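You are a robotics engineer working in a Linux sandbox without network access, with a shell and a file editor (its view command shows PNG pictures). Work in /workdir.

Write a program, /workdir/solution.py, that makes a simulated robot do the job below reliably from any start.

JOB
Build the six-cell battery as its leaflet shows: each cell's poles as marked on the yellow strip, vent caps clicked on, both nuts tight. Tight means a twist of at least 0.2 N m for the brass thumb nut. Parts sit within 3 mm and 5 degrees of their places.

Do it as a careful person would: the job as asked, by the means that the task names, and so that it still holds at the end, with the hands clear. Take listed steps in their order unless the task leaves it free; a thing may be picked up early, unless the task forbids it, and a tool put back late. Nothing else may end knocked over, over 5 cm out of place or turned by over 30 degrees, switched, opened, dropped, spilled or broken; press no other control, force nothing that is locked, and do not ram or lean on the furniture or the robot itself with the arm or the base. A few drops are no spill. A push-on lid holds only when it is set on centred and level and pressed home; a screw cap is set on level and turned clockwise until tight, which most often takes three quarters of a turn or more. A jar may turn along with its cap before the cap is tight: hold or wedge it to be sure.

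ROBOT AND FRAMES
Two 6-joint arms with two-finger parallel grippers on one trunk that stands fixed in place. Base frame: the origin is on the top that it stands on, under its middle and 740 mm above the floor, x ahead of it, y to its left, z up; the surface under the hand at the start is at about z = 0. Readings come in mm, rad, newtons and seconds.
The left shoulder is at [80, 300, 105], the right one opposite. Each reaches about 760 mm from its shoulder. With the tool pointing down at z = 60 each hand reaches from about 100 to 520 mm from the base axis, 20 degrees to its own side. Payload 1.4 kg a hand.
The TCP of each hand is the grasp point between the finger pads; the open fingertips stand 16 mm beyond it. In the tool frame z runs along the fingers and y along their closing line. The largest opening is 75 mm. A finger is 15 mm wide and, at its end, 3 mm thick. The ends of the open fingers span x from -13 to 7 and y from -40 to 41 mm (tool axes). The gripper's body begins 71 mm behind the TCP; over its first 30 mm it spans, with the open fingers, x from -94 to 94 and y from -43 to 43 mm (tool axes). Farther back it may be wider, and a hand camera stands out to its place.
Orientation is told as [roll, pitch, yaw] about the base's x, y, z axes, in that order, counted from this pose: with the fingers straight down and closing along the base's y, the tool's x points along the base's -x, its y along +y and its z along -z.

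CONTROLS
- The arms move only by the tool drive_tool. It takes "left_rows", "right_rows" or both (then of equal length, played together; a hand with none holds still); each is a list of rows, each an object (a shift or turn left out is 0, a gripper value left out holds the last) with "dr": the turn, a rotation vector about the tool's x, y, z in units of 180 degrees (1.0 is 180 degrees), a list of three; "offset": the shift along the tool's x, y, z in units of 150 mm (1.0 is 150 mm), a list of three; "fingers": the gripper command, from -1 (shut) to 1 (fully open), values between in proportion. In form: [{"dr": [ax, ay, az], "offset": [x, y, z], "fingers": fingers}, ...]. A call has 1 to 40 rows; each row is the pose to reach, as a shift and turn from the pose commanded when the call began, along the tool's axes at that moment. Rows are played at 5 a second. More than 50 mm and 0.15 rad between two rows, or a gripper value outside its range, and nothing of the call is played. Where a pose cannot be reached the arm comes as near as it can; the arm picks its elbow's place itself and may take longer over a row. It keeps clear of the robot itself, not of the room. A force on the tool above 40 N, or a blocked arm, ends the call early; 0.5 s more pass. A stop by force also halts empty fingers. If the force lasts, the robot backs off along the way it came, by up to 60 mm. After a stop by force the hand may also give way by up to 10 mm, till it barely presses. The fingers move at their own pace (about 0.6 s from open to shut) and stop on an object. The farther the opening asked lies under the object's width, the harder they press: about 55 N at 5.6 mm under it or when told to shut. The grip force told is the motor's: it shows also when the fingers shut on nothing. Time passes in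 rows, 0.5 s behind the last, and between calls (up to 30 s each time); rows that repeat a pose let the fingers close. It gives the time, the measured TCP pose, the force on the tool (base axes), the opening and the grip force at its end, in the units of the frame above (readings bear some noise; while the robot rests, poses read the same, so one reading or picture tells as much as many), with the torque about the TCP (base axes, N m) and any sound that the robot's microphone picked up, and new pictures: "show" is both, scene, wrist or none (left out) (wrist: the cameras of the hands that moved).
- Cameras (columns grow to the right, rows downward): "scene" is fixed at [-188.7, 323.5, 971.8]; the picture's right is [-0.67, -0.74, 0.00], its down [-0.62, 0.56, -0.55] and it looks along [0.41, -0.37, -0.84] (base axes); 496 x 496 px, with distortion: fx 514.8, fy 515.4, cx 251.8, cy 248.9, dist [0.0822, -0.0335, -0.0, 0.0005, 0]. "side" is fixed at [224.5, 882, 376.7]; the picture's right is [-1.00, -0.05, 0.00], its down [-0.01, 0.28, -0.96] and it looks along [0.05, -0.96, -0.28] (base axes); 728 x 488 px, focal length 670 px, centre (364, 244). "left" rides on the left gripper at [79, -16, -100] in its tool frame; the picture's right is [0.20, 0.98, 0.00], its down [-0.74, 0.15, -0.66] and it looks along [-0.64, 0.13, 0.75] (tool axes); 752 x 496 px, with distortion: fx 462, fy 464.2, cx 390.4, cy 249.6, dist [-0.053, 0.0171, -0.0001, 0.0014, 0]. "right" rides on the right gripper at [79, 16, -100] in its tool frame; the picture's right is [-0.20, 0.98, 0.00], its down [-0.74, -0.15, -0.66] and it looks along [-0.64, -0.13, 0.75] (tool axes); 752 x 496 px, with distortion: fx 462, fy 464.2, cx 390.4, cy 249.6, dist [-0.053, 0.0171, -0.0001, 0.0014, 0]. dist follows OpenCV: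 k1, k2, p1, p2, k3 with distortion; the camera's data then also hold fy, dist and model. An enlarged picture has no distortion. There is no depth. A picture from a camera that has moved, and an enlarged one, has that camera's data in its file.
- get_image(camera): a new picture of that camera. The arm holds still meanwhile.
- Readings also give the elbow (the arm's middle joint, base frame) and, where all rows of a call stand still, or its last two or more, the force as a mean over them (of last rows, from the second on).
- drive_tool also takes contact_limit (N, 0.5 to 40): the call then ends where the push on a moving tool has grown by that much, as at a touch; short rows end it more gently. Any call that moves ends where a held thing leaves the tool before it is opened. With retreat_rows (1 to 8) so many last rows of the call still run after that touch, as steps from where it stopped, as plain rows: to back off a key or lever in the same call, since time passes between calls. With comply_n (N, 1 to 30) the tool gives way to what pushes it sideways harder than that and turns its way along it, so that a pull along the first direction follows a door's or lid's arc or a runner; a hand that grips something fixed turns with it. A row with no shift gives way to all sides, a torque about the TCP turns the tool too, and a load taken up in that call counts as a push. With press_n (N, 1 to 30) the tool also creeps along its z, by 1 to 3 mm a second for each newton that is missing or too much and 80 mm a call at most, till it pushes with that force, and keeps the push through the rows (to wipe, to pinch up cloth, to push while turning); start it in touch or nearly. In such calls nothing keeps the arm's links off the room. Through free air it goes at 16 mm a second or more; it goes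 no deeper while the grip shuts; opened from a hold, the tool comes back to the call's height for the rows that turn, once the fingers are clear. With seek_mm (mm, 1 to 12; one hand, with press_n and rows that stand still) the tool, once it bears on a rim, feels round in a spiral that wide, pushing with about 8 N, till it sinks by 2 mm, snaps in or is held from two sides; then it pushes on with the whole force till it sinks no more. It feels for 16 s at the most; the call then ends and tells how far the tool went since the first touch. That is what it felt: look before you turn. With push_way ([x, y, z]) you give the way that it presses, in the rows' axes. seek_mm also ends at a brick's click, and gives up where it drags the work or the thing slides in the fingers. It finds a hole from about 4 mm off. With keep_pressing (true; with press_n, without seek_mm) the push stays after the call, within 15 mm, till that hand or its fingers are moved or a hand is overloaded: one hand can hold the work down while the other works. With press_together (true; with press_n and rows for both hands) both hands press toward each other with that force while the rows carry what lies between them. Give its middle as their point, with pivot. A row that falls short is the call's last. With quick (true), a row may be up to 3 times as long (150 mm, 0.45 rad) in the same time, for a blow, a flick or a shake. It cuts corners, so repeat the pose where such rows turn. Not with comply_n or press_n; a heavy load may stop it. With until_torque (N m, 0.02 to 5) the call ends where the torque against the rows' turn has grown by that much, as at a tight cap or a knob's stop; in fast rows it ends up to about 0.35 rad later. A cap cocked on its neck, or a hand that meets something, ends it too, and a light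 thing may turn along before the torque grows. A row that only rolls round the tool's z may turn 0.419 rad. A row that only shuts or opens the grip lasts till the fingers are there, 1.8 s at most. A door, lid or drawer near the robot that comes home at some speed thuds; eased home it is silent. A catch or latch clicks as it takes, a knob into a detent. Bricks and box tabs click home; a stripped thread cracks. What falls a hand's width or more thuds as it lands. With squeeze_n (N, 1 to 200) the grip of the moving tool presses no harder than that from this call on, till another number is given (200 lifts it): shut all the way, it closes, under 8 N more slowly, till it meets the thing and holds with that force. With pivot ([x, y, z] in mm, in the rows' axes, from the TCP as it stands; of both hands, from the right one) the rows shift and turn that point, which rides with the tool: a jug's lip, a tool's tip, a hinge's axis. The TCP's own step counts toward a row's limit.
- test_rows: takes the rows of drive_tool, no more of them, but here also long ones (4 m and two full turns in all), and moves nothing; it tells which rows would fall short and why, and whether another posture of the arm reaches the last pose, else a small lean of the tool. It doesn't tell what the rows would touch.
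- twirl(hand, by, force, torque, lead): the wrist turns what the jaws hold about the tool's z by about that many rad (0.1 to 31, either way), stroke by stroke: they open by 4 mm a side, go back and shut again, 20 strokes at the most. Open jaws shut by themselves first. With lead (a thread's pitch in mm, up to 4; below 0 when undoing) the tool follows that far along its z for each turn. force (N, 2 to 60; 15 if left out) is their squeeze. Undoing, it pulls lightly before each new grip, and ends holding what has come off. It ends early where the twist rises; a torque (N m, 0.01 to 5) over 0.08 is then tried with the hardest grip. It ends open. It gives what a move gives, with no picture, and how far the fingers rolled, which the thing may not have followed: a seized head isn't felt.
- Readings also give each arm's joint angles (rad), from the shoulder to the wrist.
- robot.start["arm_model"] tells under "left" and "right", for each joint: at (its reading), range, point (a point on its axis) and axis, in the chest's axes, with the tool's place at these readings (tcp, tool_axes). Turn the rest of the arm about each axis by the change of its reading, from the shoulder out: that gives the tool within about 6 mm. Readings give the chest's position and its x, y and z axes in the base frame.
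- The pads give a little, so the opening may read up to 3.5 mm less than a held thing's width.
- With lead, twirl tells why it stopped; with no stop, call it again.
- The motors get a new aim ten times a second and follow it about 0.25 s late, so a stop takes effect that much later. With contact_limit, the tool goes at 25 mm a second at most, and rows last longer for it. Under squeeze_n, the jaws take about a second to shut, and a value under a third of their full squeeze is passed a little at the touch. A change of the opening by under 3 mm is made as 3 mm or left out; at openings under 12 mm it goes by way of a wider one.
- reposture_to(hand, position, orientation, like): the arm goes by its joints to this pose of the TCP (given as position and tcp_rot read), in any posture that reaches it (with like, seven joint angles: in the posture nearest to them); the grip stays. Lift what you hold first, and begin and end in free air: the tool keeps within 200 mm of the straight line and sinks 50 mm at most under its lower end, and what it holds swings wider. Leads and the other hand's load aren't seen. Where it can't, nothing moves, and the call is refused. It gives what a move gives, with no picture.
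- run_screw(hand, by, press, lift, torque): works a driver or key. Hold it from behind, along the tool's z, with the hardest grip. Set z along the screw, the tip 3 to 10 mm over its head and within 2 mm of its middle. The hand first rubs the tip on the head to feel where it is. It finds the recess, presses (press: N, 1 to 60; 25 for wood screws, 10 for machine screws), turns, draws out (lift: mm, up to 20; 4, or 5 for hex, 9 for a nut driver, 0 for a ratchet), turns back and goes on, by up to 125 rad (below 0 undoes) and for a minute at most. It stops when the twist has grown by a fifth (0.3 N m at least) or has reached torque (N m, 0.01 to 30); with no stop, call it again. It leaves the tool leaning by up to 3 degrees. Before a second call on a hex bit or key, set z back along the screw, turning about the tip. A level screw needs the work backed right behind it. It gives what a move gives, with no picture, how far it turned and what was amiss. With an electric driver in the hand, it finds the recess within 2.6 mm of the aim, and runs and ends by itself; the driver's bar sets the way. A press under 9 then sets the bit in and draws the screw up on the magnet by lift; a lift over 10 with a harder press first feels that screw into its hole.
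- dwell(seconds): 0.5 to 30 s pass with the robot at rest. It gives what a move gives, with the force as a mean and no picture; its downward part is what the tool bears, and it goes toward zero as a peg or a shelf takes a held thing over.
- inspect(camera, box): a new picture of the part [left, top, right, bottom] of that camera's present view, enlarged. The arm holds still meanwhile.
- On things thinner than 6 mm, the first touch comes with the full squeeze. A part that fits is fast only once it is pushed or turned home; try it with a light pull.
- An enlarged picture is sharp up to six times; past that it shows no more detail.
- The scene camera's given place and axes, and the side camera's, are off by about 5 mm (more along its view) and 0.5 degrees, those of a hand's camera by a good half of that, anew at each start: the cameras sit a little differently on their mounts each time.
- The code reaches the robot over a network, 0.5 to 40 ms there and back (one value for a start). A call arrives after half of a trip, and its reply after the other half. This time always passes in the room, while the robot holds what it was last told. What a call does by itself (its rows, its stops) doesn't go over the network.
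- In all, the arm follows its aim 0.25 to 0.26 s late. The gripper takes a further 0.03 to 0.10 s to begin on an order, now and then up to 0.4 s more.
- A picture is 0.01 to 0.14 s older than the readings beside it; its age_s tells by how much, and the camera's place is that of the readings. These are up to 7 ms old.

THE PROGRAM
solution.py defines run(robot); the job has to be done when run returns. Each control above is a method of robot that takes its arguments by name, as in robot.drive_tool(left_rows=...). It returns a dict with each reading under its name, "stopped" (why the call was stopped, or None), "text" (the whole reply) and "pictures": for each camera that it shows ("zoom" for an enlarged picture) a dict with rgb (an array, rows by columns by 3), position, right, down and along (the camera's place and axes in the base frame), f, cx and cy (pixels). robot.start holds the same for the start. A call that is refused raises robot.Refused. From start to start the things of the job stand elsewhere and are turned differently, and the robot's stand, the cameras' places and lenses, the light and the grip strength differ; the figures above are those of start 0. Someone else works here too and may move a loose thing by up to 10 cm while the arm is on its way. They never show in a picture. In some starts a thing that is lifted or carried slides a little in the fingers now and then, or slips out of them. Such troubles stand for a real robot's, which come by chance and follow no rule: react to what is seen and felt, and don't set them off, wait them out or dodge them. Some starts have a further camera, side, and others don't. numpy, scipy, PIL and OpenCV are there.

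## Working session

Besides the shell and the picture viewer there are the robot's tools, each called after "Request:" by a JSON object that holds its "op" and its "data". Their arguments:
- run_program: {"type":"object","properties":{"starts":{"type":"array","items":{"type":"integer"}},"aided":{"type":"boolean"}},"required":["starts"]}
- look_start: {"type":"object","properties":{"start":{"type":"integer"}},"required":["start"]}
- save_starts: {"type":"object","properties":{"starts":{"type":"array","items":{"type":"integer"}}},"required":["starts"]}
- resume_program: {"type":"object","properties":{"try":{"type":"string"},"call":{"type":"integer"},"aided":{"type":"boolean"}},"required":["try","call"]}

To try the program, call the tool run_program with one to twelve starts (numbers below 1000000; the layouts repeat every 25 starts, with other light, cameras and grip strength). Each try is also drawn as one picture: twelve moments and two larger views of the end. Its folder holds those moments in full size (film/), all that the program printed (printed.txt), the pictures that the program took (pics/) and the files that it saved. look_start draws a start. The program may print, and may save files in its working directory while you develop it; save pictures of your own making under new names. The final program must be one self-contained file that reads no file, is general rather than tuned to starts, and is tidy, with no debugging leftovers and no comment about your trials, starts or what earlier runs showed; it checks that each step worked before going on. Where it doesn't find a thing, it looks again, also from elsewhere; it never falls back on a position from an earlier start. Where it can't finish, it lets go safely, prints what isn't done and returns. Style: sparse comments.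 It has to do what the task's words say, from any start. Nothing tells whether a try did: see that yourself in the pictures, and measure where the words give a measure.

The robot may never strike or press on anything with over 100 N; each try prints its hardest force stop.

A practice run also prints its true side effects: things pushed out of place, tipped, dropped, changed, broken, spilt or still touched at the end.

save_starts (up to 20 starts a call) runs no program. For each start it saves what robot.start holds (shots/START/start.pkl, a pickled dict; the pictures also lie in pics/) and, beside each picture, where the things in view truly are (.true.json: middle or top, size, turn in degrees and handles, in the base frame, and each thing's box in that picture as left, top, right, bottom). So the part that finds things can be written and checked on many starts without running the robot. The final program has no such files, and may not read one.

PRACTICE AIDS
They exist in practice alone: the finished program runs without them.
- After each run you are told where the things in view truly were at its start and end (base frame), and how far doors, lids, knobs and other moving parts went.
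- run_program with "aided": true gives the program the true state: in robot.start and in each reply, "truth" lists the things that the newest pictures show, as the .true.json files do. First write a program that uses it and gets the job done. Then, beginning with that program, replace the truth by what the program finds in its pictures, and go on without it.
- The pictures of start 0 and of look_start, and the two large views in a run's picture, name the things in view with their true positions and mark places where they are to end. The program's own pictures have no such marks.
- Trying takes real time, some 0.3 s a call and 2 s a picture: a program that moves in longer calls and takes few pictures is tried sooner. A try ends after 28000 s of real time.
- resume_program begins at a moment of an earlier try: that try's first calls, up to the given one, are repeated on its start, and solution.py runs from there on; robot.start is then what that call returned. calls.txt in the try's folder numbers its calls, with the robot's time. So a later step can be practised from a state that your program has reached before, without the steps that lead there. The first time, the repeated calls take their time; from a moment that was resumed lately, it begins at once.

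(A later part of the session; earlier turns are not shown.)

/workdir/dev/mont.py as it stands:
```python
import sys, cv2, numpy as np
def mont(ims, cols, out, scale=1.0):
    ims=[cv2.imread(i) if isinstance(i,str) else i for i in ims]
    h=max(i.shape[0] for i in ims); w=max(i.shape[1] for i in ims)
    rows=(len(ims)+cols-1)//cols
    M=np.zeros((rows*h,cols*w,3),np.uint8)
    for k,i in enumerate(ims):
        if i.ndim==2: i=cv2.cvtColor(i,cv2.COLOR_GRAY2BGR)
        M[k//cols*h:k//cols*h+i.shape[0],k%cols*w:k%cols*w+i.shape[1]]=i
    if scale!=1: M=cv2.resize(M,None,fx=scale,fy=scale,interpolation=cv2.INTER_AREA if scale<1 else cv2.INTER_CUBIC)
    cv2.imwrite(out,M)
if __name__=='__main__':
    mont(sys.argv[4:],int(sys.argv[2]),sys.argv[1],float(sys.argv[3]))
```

```bash
cd /workdir && cat src/85_plan.py src/90_job.py
```

```text
# ---------------------------------------------------------------- ways to hold a part

class Grips:
    """The tool's poses in a part's frame: by closing line (degrees, width) and by lean about that line."""

    def __init__(self, kind, lines, turns, tips, clear, top, tilts=(-45, -30, -15, 0, 10, 20, 28, 34, 39, 43)):
        shape, self.clear, self.top, found = SHAPES[kind], clear, top, []
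        self.turns = np.array([flat(0, 0, 2 * np.pi * k / turns) for k in range(turns)])
        self.pad = np.array([0.5, 0, 10]) if kind != 'cell' else np.array([-2.0, 0, 2])
        hand = np.vstack([hand_balls(1), hand_balls(-1)])
        for yaw, width in lines:
            for tilt in tilts:
                T = pose(R=spin(2, yaw * DEG) @ spin(1, -tilt * DEG) @ DOWN) @ pose(-self.pad)
                T[2, 3] += tips - move(T, FINGER_LINE)[:, 2].min()
                if (box_gaps(move(T, hand[:, :3]), shape.hull) > hand[:, 3] + 3).all():
                    found.append((T, width, 0.7 * ((tilt - 5) / 30) ** 2))
        self.poses, self.widths, self.costs = map(np.array, zip(*found))


GRIPS = dict(cell=Grips('cell', [(0, 52), (90, 32), (180, 52), (270, 32)], 1, 68, 38, 120, range(-45, 61, 15)),
             cap=Grips('cap', [(0, 16)], 12, 3.5, 13, 60),
             link=Grips('link', [(0, 14), (90, 24)], 2, 7, 17, 65),
             cover=Grips('cover', [(0, 15)], 2, 21, 20, 70, range(-50, 41, 10)),
             nut=Grips('nut', [(0, 25.6)], 12, 5, 12, 60))


COVER_SEAT = FLOOR + COLLAR + LINK_TOP
# The height over its seat at which a part first meets what takes it.
ENTRY = dict(cell=RIM - FLOOR, cap=NOZZLE - LID, link=POST_TOP - COLLAR, cover=STUD_TOP - COVER_SEAT, nut=STUD_TOP - COVER_SEAT - PLATE)


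class Place:
    def __init__(self, kind, name, holder, T, pockets=()):
        self.kind, self.name, self.holder, self.T, self.pockets = kind, name, holder, T, pockets
        self.entry, self.part = ENTRY[kind] * (holder is not None), None

    def base(self):
        return self.holder.part if isinstance(self.holder, Place) else self.holder

    def where(self):
        T = self.T if self.holder is None else self.base().where() @ self.T
        if self.pockets:
            a, b = (move(p.part.where(), (0, self.T[1, 3] * p.T[1, 1], COLLAR)) for p in self.pockets)
            T = pose((a + b) / 2, square(np.c_[unit(b - a), np.cross(T[:3, 2], unit(b - a)), T[:3, 2]]))
        return T

    def task(self):
        return self.kind, self.where(), self.entry


class Planner:
    TWISTS = np.array([flat(0, 0, a * DEG) for a in range(360, -361, -5)])

    def __init__(self, rig):
        self.arms, self.world, self.space, self.spare = rig.arms, rig.world, rig.space, 8.0

    def rises(self, kind, entry):
        exact = max(entry, GRIPS[kind].clear) + 4
        return np.r_[0, exact / 2, exact, np.linspace(exact, GRIPS[kind].top, 4)[1:]]

    def rate(self, arm, kind, T, entry=0.0, skip=None, held=None):
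        """Costs of holding a part at T and lifting it from there, by turn of the part and by grip."""
        grips, rises = GRIPS[kind], self.rises(kind, entry)
        poses, widths = (grips.poses, grips.widths) if held is None else (inv(held)[None], np.array([arm.width]))
        costs, spare = np.full((len(grips.turns), len(poses)), np.inf), self.spare if held is None else 4
        room = arm.solve(T @ grips.turns[:, None] @ poses)[1]
        s, g = np.nonzero(room > (0.06 if held is None else 0.036))
        if len(s):
            Q, leans = arm.column(T @ grips.turns[s], poses[g], rises)
            ok = (leans[:, 2] == 0) & (leans.max(1) < (24 if kind == 'cell' else 50) * DEG) & (abs(np.diff(Q, axis=1)).max((1, 2)) < 0.8)
            s, g, Q, leans = s[ok], g[ok], Q[ok], leans[ok]
        if len(s):
            load = carry(np.linalg.inv(poses[g]), SHAPES[kind].bulk)[:, None]
            load = np.where((rises > entry + 3)[:, None, None], load, -arm.chain.TIP * 0.8).reshape(Q.size // 6, -1, 3)
            gaps = self.space.gaps(arm, Q.reshape(-1, 6), np.repeat(widths[g] + spare, len(rises)), load, skip)
            gaps = gaps.reshape(len(s), len(rises), -1).min(1)
            cost = 3 * np.exp(-gaps / 5).sum(1) + 6 * np.exp(-arm.chain.room(Q[:, 2]) / 0.06) + 3 * np.exp(-room[s, g] / 0.1)
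            cost += leans.max(1) / (15 if kind == 'cell' else 50) / DEG
            costs[s, g] = np.where(gaps.min(1) > spare / 4 - 2, cost, np.inf)
        if kind == 'nut' and entry:
            costs += sum(np.minimum(np.roll(costs, k, 0), 12) / (1 + k) for k in (1, 2, 3)) / 2
        return costs

    def at_part(self, arm, part):
        return self.rate(arm, part.kind, part.where(), ENTRY[part.kind] * (part.where()[2, 3] > 5), part) + GRIPS[part.kind].costs

    def at_place(self, arm, place, part):
        return self.rate(arm, *place.task(), part, part.T if part is arm.held else None)

    def sweep(self, arm, T, grasps, skip):
        """For each grasp, which turns of a nut about its stud the arm can follow, from +360 down to -360 degrees."""
        Q, room = arm.solve(T @ self.TWISTS @ grasps[:, None])
        free = room > 0.05
        if free.any():
            free[free] = self.space.gaps(arm, Q[free], 42, skip=skip).min(1) > 1
        return Q, free

    def spots(self, part, count):
        """Free places on the table for setting a part down, the handiest first."""
        floor, radius = self.world.floor, norm(part.shape.hi[:2])
        bare = cv2.distanceTransform(np.uint8((floor.votes > 0) | (floor.near(part, 25) & (part.holder is None))), cv2.DIST_L2, 5) * floor.STEP
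        P = floor.grid[(bare > min(radius, 35) + 10) & (floor.grid[..., 0] > 110) & floor.inside(100)]
        free = np.min([box_gaps(move(inv(t.where()), P + 3 * Z), t.shape.hull) for t in self.world.shown() if t not in (part,)], 0)
        reach = np.max([norm(P - arm.chain.base) for arm in self.arms], 0)
        cost = np.where(free > min(radius, 30) + 18, reach / 60 + 40 / np.maximum(free - min(radius, 30), 1) + (free < 60), np.inf)
        rng, found = np.random.default_rng(len(P)), []
        while len(found) < count and np.isfinite(cost).any():
            p = P[cost.argmin()]
            cost[norm(P - p) < 35] = np.inf
            for yaw in (rng.uniform(0, np.pi) + np.arange(4) * np.pi / 4)[:1 if len(GRIPS[part.kind].turns) > 2 else 4]:
                T = flat(*p[:2], yaw)
                gap = min(box_gaps(move(inv(t.where()) @ T, part.shape.bulk), t.shape.hull).min() for t in self.world.shown() if t is not part)
                if gap > 15:
                    found.append(Place(part.kind, 'a free spot', None, T))
        return found

    def ends(self, places):
        return {arm: np.min([self.rate(arm, *place.task()).min(0) for place in places], 0) for arm in self.arms}

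    def relay(self, arm, part, first, ends, limit=np.inf):
        """The best spot for setting a part down and taking it anew: the whole cost, the spot, and each grip's cost there."""
        best = limit, None, None
        for spot in self.spots(part, 32):
            there = self.at_place(arm, spot, part).min(0)
            if (first + there).min() + 5 < best[0]:
                after = min([(self.rate(other, part.kind, spot.T, skip=part).min(0) + GRIPS[part.kind].costs + ends[other]).min()
                             for other in self.arms if np.isfinite(ends[other]).any()] + [60 if part is arm.held else np.inf])
                best = min(best, ((first + there).min() + after + 4 + 3 * part.moves, spot, there), key=lambda way: way[0])
        return best

    def choose(self, parts, places):
        """The next move: its cost, an arm, a part, the places it may go to, and what each grip costs from there on."""
        idle, ends = {arm: 0.7 * (abs(arm.q - arm.rest).max() < 0.1) for arm in self.arms}, self.ends(places)
        picks = {(arm, part): self.at_part(arm, part).min(0) + idle[arm] + 2 * part.failures for arm in self.arms for part in parts}
        arm, part = min(picks, key=lambda key: (picks[key] + ends[key[0]]).min())
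        best = (picks[arm, part] + ends[arm]).min(), arm, part, places, ends[arm]
        for arm, part in sorted(picks, key=lambda key: picks[key].min())[:2]:
            if best[0] > 9 and np.isfinite(picks[arm, part]).any():
                cost, spot, there = self.relay(arm, part, picks[arm, part], ends, best[0])
                best = (cost, arm, part, [spot], there) if spot else best
        return best


# ---------------------------------------------------------------- the job

def allow(mm, up, tilt, yaw):
    return np.array([mm, mm, up, tilt * DEG, tilt * DEG, yaw * DEG])


class Job:
    # How near a part must be over its place before it goes down.
    AIM = dict(cell=allow(1.2, 2.5, 1.5, 2), cap=allow(0.6, 1.5, 2.5, 30), link=allow(0.8, 1.5, 2.5, 2),
               cover=allow(0.8, 2, 1, 0.35), nut=allow(0.5, 1.5, 2, 30))

    # Where else to aim if it doesn't go in: mm along and across the line of sight, and degrees. For the rest, and for the cover.
    TRIES = ([(0, 0, 0), (1.5, 0, 0), (-1.5, 0, 0), (0, 1.2, 0), (0, -1.2, 0), (3, 0, 0), (-3, 0, 0)],
             [(0, 0, 0), (0, 0, 0), (0, 0, 0.7), (0, 0, -0.7), (2, 0, 0), (-2, 0, 0), (0, 2, 0), (0, -2, 0)])

    def __init__(self, robot):
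        self.rig = Rig(robot)
        self.world, self.space, self.belief = self.rig.world, self.rig.space, self.rig.belief
        self.planner, self.steps, self.part, self.troubles = Planner(self.rig), [], None, 0

    def lay_out(self):
        """The leaflet's steps. The carrier's frame has the strip at -y and pocket 1 at -x."""
        rig, world = self.rig, self.world
        carrier = world.all('carrier')[0]
        for _ in range(3):
            side = int(world.strip < 0)
            if abs(world.strip) > 5 and (abs(world.marks[side]) > 2).sum() >= 3:
                break
            out = carrier.where()[:3, 1] * (2 * side - 1)
            marks = move(carrier.where(), np.outer(np.arange(6) - 2.5, PITCH * X) + 25 * Z) + 32 * out
            rig.view_from_above(rig.arms, marks, np.ones(6), out)
        if not world.strip:
            raise Trouble('the yellow strip was not seen')
        side = int(world.strip < 0)
        red_first = (world.marks[side] * (-1) ** np.arange(6)).sum() * (1 - 2 * side) >= 0
        carrier.become(carrier.guess() @ flat(0, 0, np.pi * side))
        pockets = [Place('cell', f'cell {i + 1}', carrier, flat((i - 2.5) * PITCH, 0, np.pi * ((i % 2 == 0) != red_first), FLOOR)) for i in range(6)]
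        caps = [Place('cap', f'vent cap {i + 1}', pocket, pose(LID * Z)) for i, pocket in enumerate(pockets)]
        links = [Place('link', f'link {i + 1}-{i + 2}', carrier, flat((i - 2) * PITCH, POST * (-1) ** i, 0, FLOOR + COLLAR), pockets[i:i + 2])
                 for i in range(5)]
        cover = Place('cover', 'the cover', carrier, pose(COVER_SEAT * Z))
        nuts = [Place('nut', f'thumb nut {i + 1}', carrier, pose((x, 0, COVER_SEAT + PLATE))) for i, x in enumerate((-STUD, STUD))]
        self.steps = [pockets[::2], pockets[1::2], caps, links[::2], links[1::2], [cover], nuts]

    def line(self, arm, T, grasp, rises):
        Q, leans = arm.column(T[None], grasp[None], np.asarray(rises, float))
        if np.isinf(leans).any():
            raise Trouble(f'out of the {arm.name} arm\'s reach')
        return Q[0]

    def rise(self, arm, T, height, speed=0.6):
        """Straight up from here, or leaning about T where reach runs out."""
        Q, leans = arm.column(T[None], (inv(T) @ arm.where())[None], np.linspace(0, height, 12)[1:])
        if np.isfinite(leans[0, 0]):
            self.rig.glide(arm, Q[np.isfinite(leans)], speed)

    def sight(self, arm, T, grasp, height, point):
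        """Takes the hand over T, set back as far as its camera needs to have the point in view."""
        back = unit((T @ grasp)[:3, 0] * (1, 1, 0))
        ways = np.array([(k, h) for h in (1, 0.8, 0.6) for k in (0, 25, 50, 80, 120)])
        Q, leans = arm.column(np.array([pose(k * back + h * height * Z) @ T for k, h in ways]), grasp, np.zeros(1))
        Q, leans = Q[:, 0], leans[:, 0]
        eyes = arm.where(Q) @ arm.mount.T
        P = ((point - eyes[:, :3, 3])[:, None] @ eyes[:, :3, :3])[:, 0]
        gaps = self.space.gaps(arm, Q, max(arm.opening, arm.width * bool(arm.held)), arm.held and move(arm.held.T, arm.held.shape.bulk))
        cost = 30 * np.maximum(-0.3 - P[:, 1] / P[:, 2], 0) + ways @ (0.01, -3) + 30 * np.exp(-gaps.min(1) / 4) + leans
        cost[leans > (22 * DEG if arm.held and arm.held.kind == 'cell' else 1)] += 50
        self.rig.travel(arm, Q[cost.argmin()])

    def take(self, arm, part, later):
        rig, grips, kind = self.rig, GRIPS[part.kind], part.kind
        rises, choice = self.planner.rises(kind, ENTRY[kind] * (part.where()[2, 3] > 5)), None
        for _ in range(5):
            costs = self.planner.at_part(arm, part) + later
            if choice is not None and costs[choice] < costs.min() + 2 and part.fit and norm(part.where()[:3, 3] - T[:3, 3]) < 15:
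                break
            choice = np.unravel_index(costs.argmin(), costs.shape)
            if np.isinf(costs[choice]):
                raise Trouble(f'no way to take the {kind} as it now lies')
            turned, grasp, width = grips.turns[choice[0]], grips.poses[choice[1]], grips.widths[choice[1]]
            T = part.where() @ turned
            arm.opening = min(width + 22, 75)
            self.sight(arm, T, grasp, rises[2] + 45, move(T, part.shape.key))
            rig.look(arm, part)
            if part.lost:
                raise Trouble(f'the {kind} has been moved')
        else:
            raise Trouble(f'the {kind} was not seen well')
        Q = self.line(arm, part.where() @ turned, grasp, rises)
        spares = np.array([22, 16, 11, self.planner.spare])
        gaps = np.array([self.space.gaps(arm, Q, width + spare, skip=part)[:, 2:].min() for spare in spares])
        spare = spares[np.argmax(np.minimum(gaps, spares / 2) + 0.01 * spares)]
        arm.opening, room = min(width + spare, 75), np.clip(min(gaps[spares == spare][0], spare / 2) / 3, 1, 2.5)
        rig.travel(arm, Q[2], 0.6)
        if part not in rig.look(arm, part, most=4, seek=False):
            raise Trouble(f'the {kind} is not under the hand')
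        T = part.where() @ turned
        rig.settle(arm, pose(rises[2] * Z) @ T @ grasp, grips.pad, allow(room, 5, 4, 4), 5)
        rig.glide(arm, self.line(arm, T, grasp, rises[1::-1]), 0.3)
        if not rig.settle(arm, T @ grasp, grips.pad, allow(1.8, 1.3, 3, 3 if kind != 'cover' else 1.5) * (1, 1, 1, 1, 1, 9 if len(grips.turns) > 2 else 1), 6):
            if norm(move(arm.where(), grips.pad) - move(T @ grasp, grips.pad)) > 4:
                raise Trouble(f'the fingers did not get round the {kind}')
        rig.fingers(arm, 0.0)
        if not width - 4.5 < arm.width < width + 2.5:
            raise Trouble(f'the fingers missed the {kind}')
        self.hold(arm, part)
        self.rise(arm, arm.held.where(), grips.top)
        rig.look(arm, part, most=3)

    def hold(self, arm, part):
        """The part now rides with the hand, squared and centred between the fingers."""
        floor = self.world.floor
        floor.votes[floor.near(part, 15) & (part.where()[2, 3] < 5)] = 2
        part.pass_to(arm)
        arm.held, arm.gripped = part, arm.width
        self.unsettle(part, 1.0, 2.0)
        pinch = part.shape.key[2] * Z
        across = part.T[1, :3]
        axes = [Z] if len(GRIPS[part.kind].turns) > 2 else [Z, np.eye(3)[abs(across[:2]).argmin()]]
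        rows = [np.r_[across, np.cross(pinch, across)]] + [np.r_[0, 0, 0, np.cross(axis, across)] for axis in axes]
        misses = np.r_[-move(part.T, pinch)[1], -(axes @ across)]
        self.belief.measure(Guess(None, rows @ part.A), misses, [0.3, 0.01, 0.01][:len(rows)])

    def unsettle(self, part, mm, deg):
        A = adjoint(pose(part.shape.key[2] * Z))
        part.loosen(A @ spread(mm, deg) @ A.T)

    def offset(self, part, seat):
        """How far a part is from its seat: sideways and upward (mm), tilt and turn (degrees)."""
        T = inv(seat) @ part.where()
        count = len(GRIPS[part.kind].turns)
        return norm(T[:2, 3]), T[2, 3], lean(T) / DEG, abs(wrap(yaw_of(T) * count)) / count / DEG * (count < 3)

    def watch(self, arm, part, place):
        """Looks at a part and at what it goes onto."""
        near = [p.part for p in place.pockets] + [place.base()] * (place.base() is not None)
        good = self.rig.look(arm, part, *near, most=3 + len(near), seek=False)
        if part.kind == 'cover' and place.holder:
            good += self.rig.overlook(move(place.base().where(), SHAPES['carrier'].bulk), part, place.base(), detail=1.3, seek=False)
            if place.base().lost:
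                raise Trouble('the carrier has been moved')
        elif place.holder and not any(t.kind == 'carrier' or isinstance(t.holder, Thing) for t in good):
            raise Trouble(f'the place of {place.name} is not where it was')
        return part in good

    def put(self, arm, places):
        rig, part = self.rig, arm.held
        kind, grips = part.kind, GRIPS[part.kind]
        costs = {place: self.planner.at_place(arm, place, part)[:, 0] for place in places}
        place = min(costs, key=lambda p: costs[p].min())
        if np.isinf(costs[place].min()):
            if place.holder is None:
                raise Trouble(f'the {kind} cannot be set down with this grip')
            return self.set_down(arm, places)
        turned, rises = grips.turns[costs[place].argmin()], self.planner.rises(kind, place.entry)
        seat = lambda: place.where() @ turned
        line = lambda heights: self.line(arm, seat(), inv(part.T), heights)
        self.unsettle(part, 0.3, 0.7)
        aside = 70 * seat()[:3, 1] * np.sign(seat()[:3, 1] @ (arm.chain.base - seat()[:3, 3])) * (kind == 'cover' and place.entry > 0)
        self.sight(arm, pose(aside) @ seat(), inv(part.T), rises[-1], move(seat(), place.entry * Z))
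        rig.look(arm, part, place.base())
        rig.travel(arm, line(rises)[-1], then=line(np.linspace(rises[-1], place.entry + 8, 8)), speed=0.6)
        self.watch(arm, part, place)
        if place.holder is None:
            rig.glide(arm, line([3, -1]), 0.15, False)
        else:
            ahead = unit((part.where() - arm.camera().T)[:3, 3] * (1, 1, 0))
            for along, across, twist in self.TRIES[kind == 'cover']:
                shift = pose(along * ahead + across * np.cross(Z, ahead))
                if self.insert(arm, part, place, lambda: shift @ seat() @ flat(0, 0, twist * DEG)):
                    break
                rig.glide(arm, line(np.linspace(self.offset(part, seat())[1], place.entry + 6, 5)[1:]), 0.2)
                self.watch(arm, part, place)
            else:
                raise Trouble(f'{place.name} does not go in')
            self.seated(part, place, seat())
        self.let_go(arm, place.base())
        self.check(arm, part, place, turned)

    def insert(self, arm, part, place, seat):
        rig, within, entry = self.rig, self.AIM[part.kind], place.entry
        height = lambda: self.offset(part, seat())[1]
        drop = np.eye(6)[1] / (norm(seat()[:2, 3] - arm.chain.base[:2]) - arm.chain.OUT)
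        for attempt in range(4):
            hover = arm.where(self.line(arm, seat(), inv(part.T), [entry - 1])[0] - 4.5 * drop)
            if attempt and rig.settle(arm, hover, part.T[:3, 3], within, 0):
                break
            rig.settle(arm, hover, part.T[:3, 3], within)
            self.watch(arm, part, place)
        rig.drive(arm, arm.commands(arm.q + np.linspace(0, height() - entry + 6, 7)[[1, 2, 3, 4, 5, 6, 6], None] * drop))
        for force in (4, 7):
            if height() > entry - 3.5:
                self.press(arm, part, force)
        if part.kind == 'nut':
            return self.start_thread(arm, part, place, seat)
        if height() > entry - 3:
            return False
        if part.kind == 'cap':
            return self.snap(arm, part)
        rig.glide(arm, self.line(arm, seat(), inv(part.T), np.linspace(height(), -1.5, 4)[1:]), 0.15, False)
        self.unsettle(part, 0.7, 1.5)
        place.base().loosen(resting(0.7, 0.3))
        self.watch(arm, part, place)
        _, up, tilt, _ = self.offset(part, seat())
        return up < 3.5 and tilt < (2 if part.kind == 'cover' else 7)

    def press(self, arm, part, force):
        self.rig.drive(arm, [arm.q + arm.sag(arm.q) + arm.strain(arm.q, -force * Z, part.T[:3, 3])] * 2)

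    def snap(self, arm, part):
        for force in range(8, 33, 4):
            self.press(arm, part, force)
            snapped = 'snap' in self.rig.heard
            if snapped:
                break
        self.press(arm, part, 0)
        return snapped

    def seated(self, part, place, seat):
        """A part that has gone home shows where it was in the hand, which betters the aim with the next one."""
        base = place.base().guess()
        off = (base @ (inv(base.T) @ seat)).inv() @ part.guess()
        self.belief.measure(Guess(None, off.A[:2]), -nudge_of(off.T)[:2], [0.6, 0.6])

    def let_go(self, arm, holder):
        rig, part = self.rig, arm.held
        T = part.where()
        spares = np.array([14, 10, 7, 5])
        gaps = np.array([self.space.gaps(arm, arm.q, arm.gripped + spare + 1.5)[0, 4:].min() for spare in spares])
        part.pass_to(holder)
        arm.held = None
        arm.opening = min(arm.gripped + 1.5 + spares[np.argmax(np.minimum(gaps, spares / 2))], 75)
        rig.drive(arm, [arm.q + arm.sag(arm.q)] * 3)
        self.rise(arm, T, GRIPS[part.kind].clear + 15, 0.3)

    def check(self, arm, part, place, turned):
        """Makes sure that a part that was let go sits as it should."""
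        seat = place.where() @ turned
        part.restart(seat if part.holder is None else inv(part.holder.where()) @ seat, spread(1.2, 2) if part.holder else resting(3, 4))
        seen = self.watch(arm, part, place)
        self.rise(arm, seat, GRIPS[part.kind].top - GRIPS[part.kind].clear - 15)
        if not seen:
            seen = self.watch(arm, part, place)
        side, up, tilt, turn = self.offset(part, place.where() @ turned)
        if place.holder is None:
            part.moves += 1
        elif seen and side < 2 and abs(up) < 1.5 and tilt < 3.5 and turn < 3.5:
            place.part = part
        else:
            part.pass_to(None)
            raise Trouble(f'{place.name} does not sit right')

    def set_down(self, arm, places):
        spot = self.planner.relay(arm, arm.held, 0, self.planner.ends(places))[1]
        if spot is None:
            raise Trouble(f'no spot to set the {arm.held.kind} down on')
        self.put(arm, [spot])

    def advance(self, places):
        """Makes one move toward filling one of these places."""
        kind = places[0].kind
        for arm in self.rig.arms:
            if arm.held:
                return self.put(arm, places) if arm.held.failures % 3 < 2 else self.set_down(arm, places)
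        if not self.rig.explore(lambda: self.world.loose(kind) and self.world.all('carrier')):
            raise Trouble(f'no {kind} is to be found')
        cost, arm, self.part, targets, later = self.planner.choose(self.world.loose(kind), places)
        if np.isinf(cost):
            raise Trouble(f'no {kind} can be brought to its place')
        self.take(arm, self.part, later)
        self.put(arm, targets)

    def recover(self):
        """Gets a working hand clear, and finds out how things stand."""
        rig = self.rig
        if self.part:
            self.part.failures += 1
        for arm in rig.arms:
            if arm.held and arm.width < arm.gripped - 4:
                self.world.forget(arm.held)
                arm.held = None
            if not arm.held and arm.opening < arm.width + 1:
                rig.fingers(arm, min(arm.width + 12, 75))
            if abs(arm.q - arm.rest).max() > 0.1:
                T = arm.held.where() if arm.held else arm.where()
                self.rise(arm, T, np.clip(170 - T[2, 3], 10, 70), 0.4)
                rig.look(arm, arm.held)

    def build(self):
        for places in self.steps:
            while not all(place.part for place in places):
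                try:
                    self.advance([place for place in places if not place.part])
                except Trouble as trouble:
                    self.troubles += 1
                    if self.troubles > 4:
                        raise
                    print('Trying again:', trouble)
                    self.recover()
```

```bash
cd /workdir && cat dev/hooks.py dev/r_job.py dev/r_res.py dev/mk.sh dev/ed.py dev/vs.py; ls runs | tail -20
```

```text
# ======== dev hooks
import pickle, time, os, traceback, gzip
np.set_printoptions(precision=2, suppress=True, linewidth=200)
import sys, types, builtins
_m=types.ModuleType('sol'); sys.modules['sol']=_m
for _k,_v in list(globals().items()):
    if isinstance(_v,type) and _v.__module__==__name__: _v.__module__='sol'; setattr(_m,_k,_v)
_f=open('log.txt','w')
def print(*a,**k): builtins.print(*a,file=_f,flush=True,**k)
class D: n=0; t=0; pics=0; save=True; truth=None; verbose=True; t0=time.time(); log=[]; tints=[]
def canvas(v):
    im=np.clip(v.rgb[:,:,::-1],0,255).astype(np.uint8).copy(); im[v.clear==0]=im[v.clear==0]//2+np.uint8([40,0,40]); return im
def draw(im,v,fit,txt):
    if not hasattr(fit,'line'): return
    uv=v.pixels(move(fit.T,fit.line.P))
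    for p,h in zip(uv,fit.hit): cv2.circle(im,tuple(int(x) for x in np.round(p*16)),13,(0,255,0) if h>.5 else (255,0,255),-1,cv2.LINE_AA,4)
    cv2.putText(im,txt,tuple(int(x) for x in uv.mean(0)+[10,-10]),0,.5,(255,255,0) if fit.good else (0,0,255),1,cv2.LINE_AA)
class Spy:
    def __init__(s,r): s.r=r; s.start=r.start; s.Refused=r.Refused
    def __getattr__(s,k):
        f=getattr(s.r,k)
        def g(**kw):
            r=f(**kw); D.n+=1; D.t=r.get('time_s',D.t); D.last=r
            if r.get('truth'): D.truth=r['truth']
            if r.get('stopped'): print('   STOP',D.n,r['stopped'])
            for l in r['text'].split('\n'):
                if 'sound' in l.lower() or 'heard' in l.lower(): print('   SOUND',D.n,l[:150])
            return r
        return g
def wrapm(cls,name):
    def deco(f):
        old=getattr(cls,name); setattr(cls,name,lambda s,*a,**k:f(old,s,*a,**k))
    return deco
FITS={}
@wrapm(World,'fit')
def _(old,s,view,camera,thing,*a):
    f=old(s,view,camera,thing,*a)
    if hasattr(f,'line') and not view.fixed and f.hit.mean()>.6 and f.count>20 and norm(f.T[:3,3])<260:
        uv,n,_=f.line.project(view,f.T); k=np.nonzero(f.hit>.7)[0][::3]; D.tints.append(np.c_[f.line.inner[k],tint(view.at(view.rgb,(uv-2.5*n)[k]))].astype(np.float16))
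    if thing not in FITS or f.score>FITS[thing].score or f.good: FITS[thing]=f
    return f
@wrapm(World,'forget')
def _(old,s,t): print('   forget',t.kind,t.where()[:3,3]); return old(s,t)
@wrapm(World,'enter')
def _(old,s,t): print('   found',t.kind,t.where()[:2,3].round(),'%.0f'%(yaw_of(t.where())/DEG),'%.2f'%t.fit.score,'call',D.n); return old(s,t)
@wrapm(Rig,'take_in')
def _(old,s,view,*a,**k):
    FITS.clear(); r=old(s,view,*a,**k)
    if D.save:
        im=canvas(view)
        for t,f in FITS.items(): draw(im,view,f,'%s %.2f'%(t.kind[:3],f.score))
        cv2.putText(im,str(D.n),(5,20),0,.7,(255,255,255),2); cv2.imwrite('v%04d.jpg'%D.n,im,[1,80])
    if D.verbose: print('   look',D.n,'S' if view.fixed else 'W',' '.join('%s%s%.0f'%(t.kind[:3],'=' if f.good else '!',100*f.score) for t,f in FITS.items()))
    return r
@wrapm(Rig,'drive')
def _(old,s,arm,C,**k):
    q,c=arm.q.copy(),arm.aimed.copy(); b=(arm.band.copy(),arm.sag(arm.q).copy())
    try: return old(s,arm,C,**k)
    finally: D.log.append(dict(n=D.n,t=D.t,arm=arm.name,q0=q,c0=c,C=np.array(C)[-4:],rows=len(C),q=arm.q.copy(),band=b[0],sag=b[1],F=arm.force,Tq=arm.torque,w=arm.width,held=arm.held and arm.held.kind))
@wrapm(Rig,'settle')
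def _(old,s,arm,goal,point,within,*a,**k):
    e=lambda:np.r_[move(goal,point)-move(arm.where(),point),turn_of(goal@inv(arm.where()))/DEG]; e0=e(); n=D.n; r=old(s,arm,goal,point,within,*a,**k)
    if D.verbose: print('   settle',n,D.n-n,e0.round(1),'->',e().round(1),r)
    return r
def dump(obj,name):
    rig=getattr(obj,'rig',obj); r=rig.robot; rig.robot=None
    for v in rig.frames.values(): v.rgb=v.code=None
    try: pickle.dump((obj,D.n),gzip.open(name,"wb",1))
    finally: rig.robot=r
def save_world(rig,robot):
    W=rig.world
    pickle.dump(robot.start.get('truth'),open('truth.pkl','wb'))
    pickle.dump(dict(things=[(t.kind,t.where()) for t in W.shown()],floor=W.floor.__dict__,strip=W.strip,marks=W.marks,arms=[dict(stand=a.stand.T,bend=a.bend.value,mount=a.mount.T) for a in rig.arms]),open('world.pkl','wb'))
def tell(cls,name,fmt):
    @wrapm(cls,name)
    def _(old,s,*a,**k):
        t=time.process_time(); n=D.n
        r=old(s,*a,**k); x=fmt(s,r,*a)
        if x is not None: print('  %s %d-%d %.1fs'%(name,n,D.n,time.process_time()-t),x)
        return r
def tiltof(T): return np.degrees(np.arcsin(np.clip(-T[2,0],-1,1)))
tell(Planner,'choose',lambda s,r,*a:'cost %.1f %s %s at %s -> %s'%(r[0],r[1].name,r[2].kind,r[2].where()[:2,3].round(),[(p.name,*p.where()[:2,3].round().tolist()) if p.holder is None else p.name for p in r[3]]))
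tell(Job,'hold',lambda s,r,arm,p:'w %.1f q %s'%(arm.width,arm.q))
tell(Job,'take',lambda s,r,arm,p,l:'w %.1f in hand %s %s'%(arm.width,p.T[:3,3],p.T[:3,2]))
tell(Job,'insert',lambda s,r,arm,p,pl,seat:'%s %s off %s rel %s F %s q %s'%(pl.name,r,np.array(s.offset(p,seat())),p.where()[:3,3]-seat()[:3,3],arm.force,arm.q))
tell(Job,'check',lambda s,r,arm,p,pl,t:'%s off %s rel %s'%(pl.name,np.array(s.offset(p,pl.where()@t)),(inv(pl.where())@p.where())[:3,3]))
tell(Space,'route',lambda s,r,*a:'margin %.0f'%(r[1]*18) if r[1]<1 else None)
@wrapm(Job,'advance')
def _(old,s,places):
    dump(s,'job%04d.pkl'%D.n); print('ADVANCE',D.n,'t=%.0f'%D.t,'cpu=%.0f'%time.process_time(),[p.name for p in places],'scales',np.array([1000*v.value[0] for v in s.world.scales.values()]).round(1)); return old(s,places)
def resumed(robot,path):
    job,D.n=pickle.load(gzip.open(path)); job.rig.robot=Spy(robot)
    if not hasattr(job.world,'scales'): job.world.scales=World(job.belief).scales
    job.part=None; job.troubles=0
    for t in job.world.things: t.shape=SHAPES[t.kind]
    return job
def finish(job):
    pickle.dump(D.log,open('log.pkl','wb')); dump(job,'end.pkl')
    if D.tints: np.save('tints.npy',np.vstack(D.tints))
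@wrapm(Job,'watch')
def _(old,s,arm,part,place):
    r=old(s,arm,part,place)
    if place.holder and part.kind in ('cover','nut'):
        b=place.base().guess(); c=s.belief.cov((b@(inv(b.T)@part.where())).inv()@part.guess()); d=np.sqrt(np.diag(c)); n=nudge_of(inv(place.where())@part.where())
        print('   watch',r,'sd',d[:3],d[3:]/DEG,'rel',n[:3],n[3:]/DEG)
    return r
def run(robot):
    job=Job(Spy(robot))
    try:
        job.rig.survey(); job.lay_out(); save_world(job.rig,robot)
        job.build()
    except Exception as e: print(traceback.format_exc()); builtins.print(repr(e))
    finish(job)
def axial(arm,p): return arm.torque[2]+np.cross((arm.where()[:3,3]-p)/1000,arm.force)[2]
def stroke(self,arm,Q,push,speed,**o):
    Q=arm.paced(Q,speed); Q=np.vstack([Q,Q[-1]])
    self.rig.drive(arm,arm.commands(Q)+[arm.strain(q,-push*Z,(0,0,10)) for q in Q],**o)
def runs_of(free):
    e=np.diff(np.r_[0,free,0]); return list(zip(np.nonzero(e>0)[0],np.nonzero(e<0)[0]))
def test(self):
    rig=self.rig; arm=rig.arms[1]; part=[t for t in self.world.all('nut') if t.holder][0]; place=min(self.steps[-1],key=lambda p:norm(p.where()[:3,3]-part.where()[:3,3])); seat=place.where; p=seat()[:3,3]
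    G=GRIPS['nut']; at=lambda:pose(self.offset(part,seat())[1]*Z)@place.where(); g,a,b=7,103,131
    path=lambda:arm.solve(at()@Planner.TWISTS[a:b]@G.poses[g])[0]
    def tell(tag): print(tag,D.n,'w',arm.width,D.last[arm.name+'_grip_force'],'yaw %.1f'%(yaw_of(arm.where()@inv(G.poses[g]))/DEG),'aim %.1f'%(yaw_of(arm.where(arm.aimed)@inv(G.poses[g]))/DEG),'torque %.2f %.2f'%(axial(arm,p),arm.torque[2]),arm.force,'lag',(1000*(arm.aimed-arm.q)).round())
    hot=0
    for k in range(9):
        if hot>2: break
        arm.opening=0; rig.drive(arm,[arm.aimed]*5,squeeze_n=12); tell('SHUT')
        for i in range(3): stroke(self,arm,path()[9*i+1:9*i+10],1,.9); tell('STROKE %d'%k); hot+=axial(arm,p)>.18
        arm.opening=42; rig.drive(arm,[arm.q+arm.sag(arm.q)]*3); rig.glide(arm,path()[::-1],1)
        part.loosen(spread((.01,.01,1),.01)); self.watch(arm,part,place); 
        dump(self,'job%04d.pkl'%D.n)
    arm.opening=0; rig.drive(arm,[arm.aimed]*6,squeeze_n=200); tell('SHUT')
    P=path(); P=np.vstack([np.linspace(a,b,5,endpoint=False) for a,b in zip(P,P[1:])])
    for i in range(1,14):
        rig.drive(arm,arm.commands(P[[0,i]])[[1,1]]); tell('TIGHT')
        if axial(arm,p)>.9: break
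    rig.drive(arm,[arm.q+arm.sag(arm.q)]*3); tell('relaxed')
    arm.opening=42; rig.drive(arm,[arm.q+arm.sag(arm.q)]*3); tell('open'); self.watch(arm,part,place)
    self.rig.overlook(move(place.base().where(),SHAPES['carrier'].bulk),seek=False); print('carrier yaw %.2f'%(yaw_of(place.base().where())/DEG),place.base().where()[:2,3])
def run(robot):
    job=resumed(robot,'/workdir/runs/019_start4/job0705.pkl')
    try: test(job)
    except Exception as e: print(traceback.format_exc()); builtins.print(repr(e))
    finish(job)
#!/bin/bash
# mk.sh [extra dev files]: builds solution.py
cd /workdir; cat src/*.py > solution.py; for f in "$@"; do cat dev/$f.py >> solution.py; done; python3 -m py_compile solution.py && wc -l solution.py
def sub(f,a,b,n=1):
    f='/workdir/'+f; s=open(f).read(); assert a in s,(f,a); open(f,'w').write(s.replace(a,b,n))
def cut(f,a,b,new=''):
    f='/workdir/'+f; s=open(f).read(); i=s.index(a); j=len(s) if b is None else s.index(b,i+1); open(f,'w').write(s[:i]+new+s[j:])
import sys,glob,cv2
sys.path.insert(0,'/workdir/dev')
from mont import mont
d=glob.glob('/workdir/runs/'+sys.argv[1])[0]; fs=[]
for a in sys.argv[4:]:
    if '-' in a:
        lo,hi=map(int,a.split('-')); fs+=[f for f in sorted(glob.glob(d+'/v*.jpg')) if lo<=int(f[-8:-4])<=hi]
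    else: fs.append(d+'/v%04d.jpg'%int(a))
mont([cv2.imread(f) for f in fs],int(sys.argv[2]),'/workdir/dev/m1.png',float(sys.argv[3]))
010_start5
011_start0
011_start1
011_start2
011_start3
011_start4
011_start5
011_start6
011_start7
012_start0
012_start4
013_start0
013_start4
014_start4
015_start4
016_start4
017_start4
018_start4
019_start4
020_start4
```

```bash
cd /workdir && ls runs/020_start4 runs/020_start4/film runs/019_start4 | head -80; cat runs/020_start4/log.txt | tail -70; tail -30 runs/018_start4/log.txt
```

```text
runs/019_start4:
calls.txt
end.pkl
film
film.png
job0681.pkl
job0689.pkl
job0697.pkl
job0705.pkl
log.pkl
log.txt
pics
printed.txt
solution.py
tints.npy
v0680.jpg
v0681.jpg
v0688.jpg
v0689.jpg
v0696.jpg
v0697.jpg
v0704.jpg
v0705.jpg
v0722.jpg
v0723.jpg

runs/020_start4:
calls.txt
end.pkl
film
film.png
job0712.pkl
job0719.pkl
job0726.pkl
job0733.pkl
job0740.pkl
job0747.pkl
job0754.pkl
job0761.pkl
job0768.pkl
log.pkl
log.txt
pics
printed.txt
solution.py
tints.npy
v0712.jpg
v0719.jpg
v0726.jpg
v0733.jpg
v0740.jpg
v0747.jpg
v0754.jpg
v0761.jpg
v0768.jpg
v0775.jpg
v0776.jpg

runs/020_start4/film:
00_1093s.png
01_1093s.png
02_1151s.png
03_1151s.png
04_1151s.png
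05_1211s.png
06_1211s.png
07_1275s.png
08_1275s.png
09_1275s.png
10_1338s.png
11_1338s.png
SHUT 706 w 25.2 14.2 yaw 117.4 aim 117.5 torque -0.03 -0.02 [-1.3 -1.2  1.3] lag [ -3.  17. -10.   3.  10.   5.]
STROKE 0 707 w 25.2 14.1 yaw 71.9 aim 71.0 torque 0.08 0.08 [2.6 3.3 1.8] lag [  5. -14.  11.  11. -17. -13.]
STROKE 0 708 w 25.2 14.4 yaw 27.3 aim 26.4 torque 0.10 0.09 [-2.3 -3.5 -0.5] lag [  4.  27. -13.  23. -10. -17.]
STROKE 0 709 w 25.2 14.2 yaw -17.8 aim -18.4 torque 0.09 0.07 [-1.8 -4.9  0.4] lag [  7.  32. -23.  21.  -8. -18.]
   look 712 W cov!50 cel!0 nut=56 lin!0
   watch True sd [0.33 0.3  0.53] [0.14 0.14 1.2 ] rel [ 1.54  1.18 -1.14] [-0.31 -0.21 68.58]
SHUT 713 w 24.9 10.9 yaw 117.0 aim 117.2 torque -0.02 -0.01 [-1.1 -2.  -0.2] lag [ -2.  25. -20.  10.  10.   5.]
STROKE 1 714 w 24.9 10.4 yaw 72.4 aim 71.3 torque 0.10 0.09 [3.4 2.4 2.3] lag [  3. -19.  23.  -3. -15. -18.]
STROKE 1 715 w 24.9 10.9 yaw 27.2 aim 26.4 torque 0.06 0.05 [-1.7 -3.2  0.6] lag [  3.  32. -20.  28.  -5. -15.]
STROKE 1 716 w 24.9 10.6 yaw -17.8 aim -18.4 torque 0.07 0.05 [-2.  -3.6 -0.8] lag [  7.  33. -22.  19. -11. -18.]
   look 719 W cov!34 cel!0 nut=58 lin!0
   watch True sd [0.33 0.3  0.53] [0.13 0.14 1.18] rel [ 1.57  1.19 -1.63] [-0.31 -0.23 68.56]
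SHUT 720 w 25.2 13.4 yaw 117.1 aim 117.2 torque 0.03 0.03 [-1.   0.4  1.3] lag [-3. 19. -9.  2. 12.  5.]
STROKE 2 721 w 25.2 13.5 yaw 72.5 aim 71.3 torque 0.06 0.05 [3.8 4.1 2.7] lag [  3. -18.  22.  -2. -17. -18.]
STROKE 2 722 w 25.2 12.8 yaw 27.5 aim 26.5 torque 0.09 0.08 [-1.8 -3.   0.2] lag [  6.  30. -15.  25. -15. -20.]
STROKE 2 723 w 25.2 12.9 yaw -17.8 aim -18.4 torque 0.07 0.05 [-1.  -4.4  0.3] lag [  6.  31. -18.  18.  -8. -17.]
   look 726 W cov!40 cel!0 nut=58 lin!0
   watch True sd [0.33 0.3  0.54] [0.13 0.14 1.15] rel [ 1.6   1.19 -2.11] [-0.3  -0.24 68.53]
SHUT 727 w 24.9 15.1 yaw 117.2 aim 117.2 torque -0.01 0.01 [-3.1 -1.8  0.5] lag [-3. 15. -5. -3. 12.  1.]
STROKE 3 728 w 24.9 16.1 yaw 72.2 aim 71.3 torque 0.08 0.08 [2.9 4.1 1.6] lag [  2. -16.  17.   3. -12. -13.]
STROKE 3 729 w 24.9 15.5 yaw 27.3 aim 26.5 torque 0.08 0.07 [-1.6 -3.5 -0.1] lag [  5.  29. -16.  25. -10. -16.]
STROKE 3 730 w 24.9 14.9 yaw -17.8 aim -18.4 torque 0.06 0.03 [-1.8 -5.6 -0.3] lag [  7.  29. -18.  17.  -7. -17.]
   look 733 W cov!29 cel!0 nut=56 lin!0
   watch True sd [0.33 0.3  0.54] [0.13 0.13 1.13] rel [ 1.63  1.2  -2.33] [-0.3  -0.25 68.54]
SHUT 734 w 25.2 13.4 yaw 116.9 aim 117.2 torque -0.01 0.01 [-3.2 -2.   0.4] lag [ -1.  23. -19.  11.  10.   6.]
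STROKE 4 735 w 25.2 13.4 yaw 72.7 aim 71.3 torque 0.07 0.07 [2.5 2.4 2.1] lag [  5. -15.  13.   9. -21. -22.]
STROKE 4 736 w 25.2 13.3 yaw 27.3 aim 26.4 torque 0.09 0.08 [-1.1 -1.9  0.1] lag [  4.  29. -15.  27.  -9. -17.]
STROKE 4 737 w 25.2 12.4 yaw -18.3 aim -18.4 torque 0.08 0.06 [-1.7 -4.8  0.1] lag [  7.  24. -10.  11.  -7.  -8.]
   look 740 W cov!31 cel!0 nut=59 lin!0
   watch True sd [0.33 0.3  0.54] [0.13 0.13 1.11] rel [ 1.65  1.2  -2.67] [-0.3  -0.27 68.46]
SHUT 741 w 24.9 10.9 yaw 117.0 aim 117.2 torque 0.02 0.03 [-2.3 -1.6 -0.1] lag [ -3.  17. -10.   6.  12.   6.]
STROKE 5 742 w 24.9 11.3 yaw 72.4 aim 71.3 torque 0.09 0.08 [3.8 3.7 2.1] lag [  4. -16.  17.   5. -16. -16.]
STROKE 5 743 w 24.9 10.9 yaw 27.4 aim 26.5 torque 0.05 0.04 [-1.7 -3.9  0. ] lag [  6.  26. -12.  24. -12. -18.]
STROKE 5 744 w 24.9 11.2 yaw -17.9 aim -18.4 torque 0.06 0.04 [-1.3 -4.5  0.2] lag [  8.  27. -14.  16.  -9. -16.]
   look 747 W cov!26 cel!0 nut=59 lin!0
   watch True sd [0.33 0.3  0.53] [0.12 0.13 1.1 ] rel [ 1.67  1.21 -3.  ] [-0.29 -0.27 68.4 ]
SHUT 748 w 25.5 7.6 yaw 117.2 aim 117.2 torque -0.00 0.01 [-2.  -1.4 -0.3] lag [ -1.  22. -19.  10.   9.   1.]
STROKE 6 749 w 25.2 11.1 yaw 72.2 aim 71.3 torque 0.07 0.06 [3.  2.3 2. ] lag [  5. -14.  11.   7. -18. -14.]
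STROKE 6 750 w 25.2 10.7 yaw 27.3 aim 26.4 torque 0.05 0.04 [-1.6 -3.5  0.1] lag [  4.  29. -18.  26.  -8. -17.]
STROKE 6 751 w 25.2 10.3 yaw -17.8 aim -18.4 torque 0.11 0.08 [-2.5 -4.3 -0.5] lag [  6.  37. -32.  29.  -9. -18.]
   look 754 W cov!32 cel!0 nut=59 lin!0
   watch True sd [0.33 0.3  0.54] [0.12 0.13 1.08] rel [ 1.7   1.22 -3.3 ] [-0.29 -0.27 68.35]
SHUT 755 w 24.9 15.9 yaw 117.1 aim 117.2 torque -0.03 -0.01 [-3.6 -1.8  0.3] lag [-3. 15. -7.  1. 12.  4.]
STROKE 7 756 w 25.2 11.3 yaw 72.6 aim 71.3 torque 0.17 0.16 [3.3 2.3 2. ] lag [  6. -17.  15.  -2. -22. -21.]
STROKE 7 757 w 24.9 8.8 yaw 28.1 aim 26.4 torque 0.22 0.20 [-2.  -3.4  0.6] lag [  5.  29. -12.   9. -20. -28.]
STROKE 7 758 w 25.2 11.3 yaw -17.3 aim -18.4 torque 0.18 0.16 [-0.7 -4.6  0.1] lag [  7.  33. -27.  28.  -8. -28.]
   look 761 W cov!29 cel!0 nut=59 lin!0
   watch True sd [0.33 0.3  0.54] [0.12 0.13 1.06] rel [ 1.72  1.22 -3.43] [-0.29 -0.28 68.33]
SHUT 762 w 24.9 15.9 yaw 116.9 aim 117.2 torque -0.03 -0.01 [-3.7 -1.2 -0.1] lag [ -3.  22. -14.   7.  10.   7.]
STROKE 8 763 w 25.2 13.0 yaw 72.5 aim 71.3 torque 0.15 0.14 [3.4 1.3 3.5] lag [  5. -15.  20.  -5. -18. -20.]
STROKE 8 764 w 24.9 10.1 yaw 28.2 aim 26.5 torque 0.22 0.20 [-2.4 -3.9  0.4] lag [  3.  30. -11.  14. -16. -31.]
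STROKE 8 765 w 25.2 13.1 yaw -18.0 aim -18.4 torque 0.16 0.14 [-0.6 -6.2  0.5] lag [  7.  27. -12.  17.   2. -17.]
   look 768 W cov!31 cel!0 nut=58 lin!0
   watch True sd [0.33 0.3  0.53] [0.12 0.12 1.05] rel [ 1.73  1.22 -3.47] [-0.29 -0.28 68.25]
SHUT 769 w 24.4 58.8 yaw 117.3 aim 117.2 torque -0.07 -0.04 [-4.6 -2.8  0.1] lag [ -4.  21. -16.   8.  13.  -0.]
TIGHT 770 w 24.4 59.3 yaw 117.0 aim 115.3 torque 0.58 0.54 [6.7 4.  4.7] lag [  0. -24.  14. -16. -16. -31.]
TIGHT 771 w 24.4 59.0 yaw 117.0 aim 114.4 torque 0.76 0.74 [5.3 2.4 3. ] lag [  2. -32.  29. -32. -19. -51.]
TIGHT 772 w 24.4 59.5 yaw 116.5 aim 113.6 torque 0.95 0.92 [7.8 4.3 3.7] lag [  2. -27.  20. -26. -20. -59.]
relaxed 773 w 24.4 58.5 yaw 116.5 aim 116.5 torque 0.31 0.30 [2.6 2.5 1.3] lag [ 3.  1. -6.  0. -1. -3.]
open 774 w 42.3 0.1 yaw 116.5 aim 116.6 torque 0.02 0.01 [0.8 1.5 0.1] lag [ 1.  0. -3. -2.  2. -0.]
   look 775 W cov!32 cel!0 nut=58 lin!0
   watch True sd [0.33 0.29 0.46] [0.12 0.12 1.03] rel [ 1.74  1.22 -3.16] [-0.28 -0.27 68.24]
   look 776 S car=70 cel=87 cel!0 cel!0 nut=89 cap!0 lea=74
carrier yaw -88.13 [ 352.62 -108.62]
  File "solution.py", line 2103, in run
    try: job.build()
         ~~~~~~~~~^^
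  File "solution.py", line 1956, in build
    self.advance([place for place in places if not place.part])
    ~~~~~~~~~~~~^^^^^^^^^^^^^^^^^^^^^^^^^^^^^^^^^^^^^^^^^^^^^^^
  File "solution.py", line 1996, in <lambda>
    old=getattr(cls,name); setattr(cls,name,lambda s,*a,**k:f(old,s,*a,**k))
                                                            ~^^^^^^^^^^^^^^
  File "solution.py", line 2054, in _
    dump(s,'job%04d.pkl'%D.n); print('ADVANCE',D.n,'t=%.0f'%D.t,'cpu=%.0f'%time.process_time(),[p.name for p in places],'scales',np.array([1000*v.value[0] for v in s.world.scales.values()]).round(1)); return old(s,places)
                                                                                                                                                                                                                ~~~^^^^^^^^^^
  File "solution.py", line 1934, in advance
    self.put(arm, targets)
    ~~~~~~~~^^^^^^^^^^^^^^
  File "solution.py", line 1833, in put
    if self.insert(arm, part, place, lambda: shift @ seat() @ flat(0, 0, twist * DEG)):
       ~~~~~~~~~~~^^^^^^^^^^^^^^^^^^^^^^^^^^^^^^^^^^^^^^^^^^^^^^^^^^^^^^^^^^^^^^^^^^^^
  File "solution.py", line 1996, in <lambda>
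    old=getattr(cls,name); setattr(cls,name,lambda s,*a,**k:f(old,s,*a,**k))
                                                            ~^^^^^^^^^^^^^^
  File "solution.py", line 2042, in _
    r=old(s,*a,**k); x=fmt(s,r,*a)
  File "solution.py", line 1858, in insert
    return self.start_thread(arm, part, place, seat)
           ~~~~~~~~~~~~~~~~~^^^^^^^^^^^^^^^^^^^^^^^^
  File "solution.py", line 2099, in _nut
    raise Done()
<run_path>.Done
```

View /workdir/runs/020_start4/film.png

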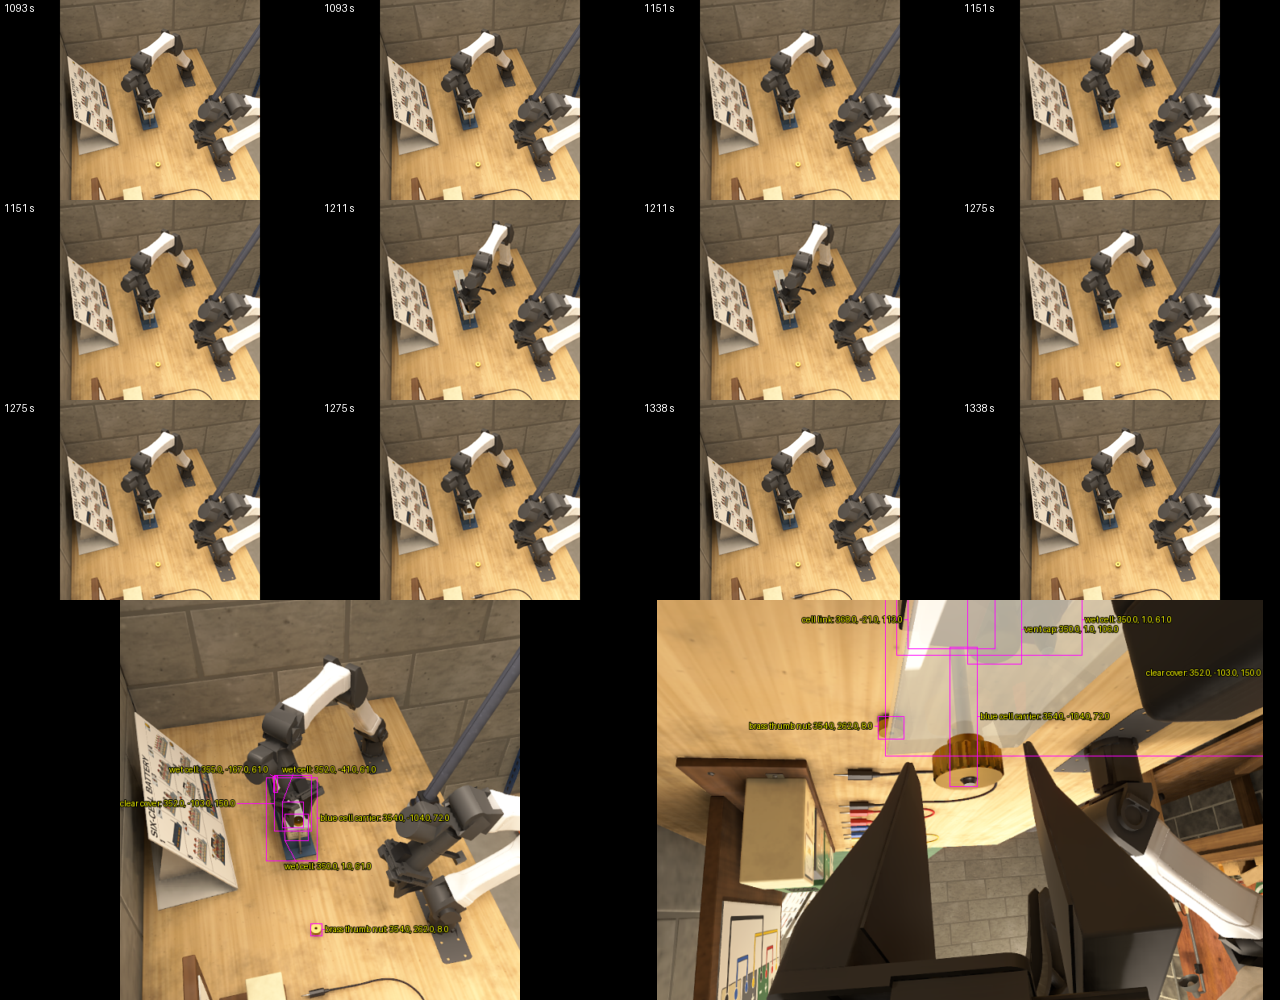

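```bash
cd /workdir && python3 dev/vs.py 020_start4 2 1 712 775 776 && tail -20 runs/020_start4/printed.txt
```

```text
(no output)
```

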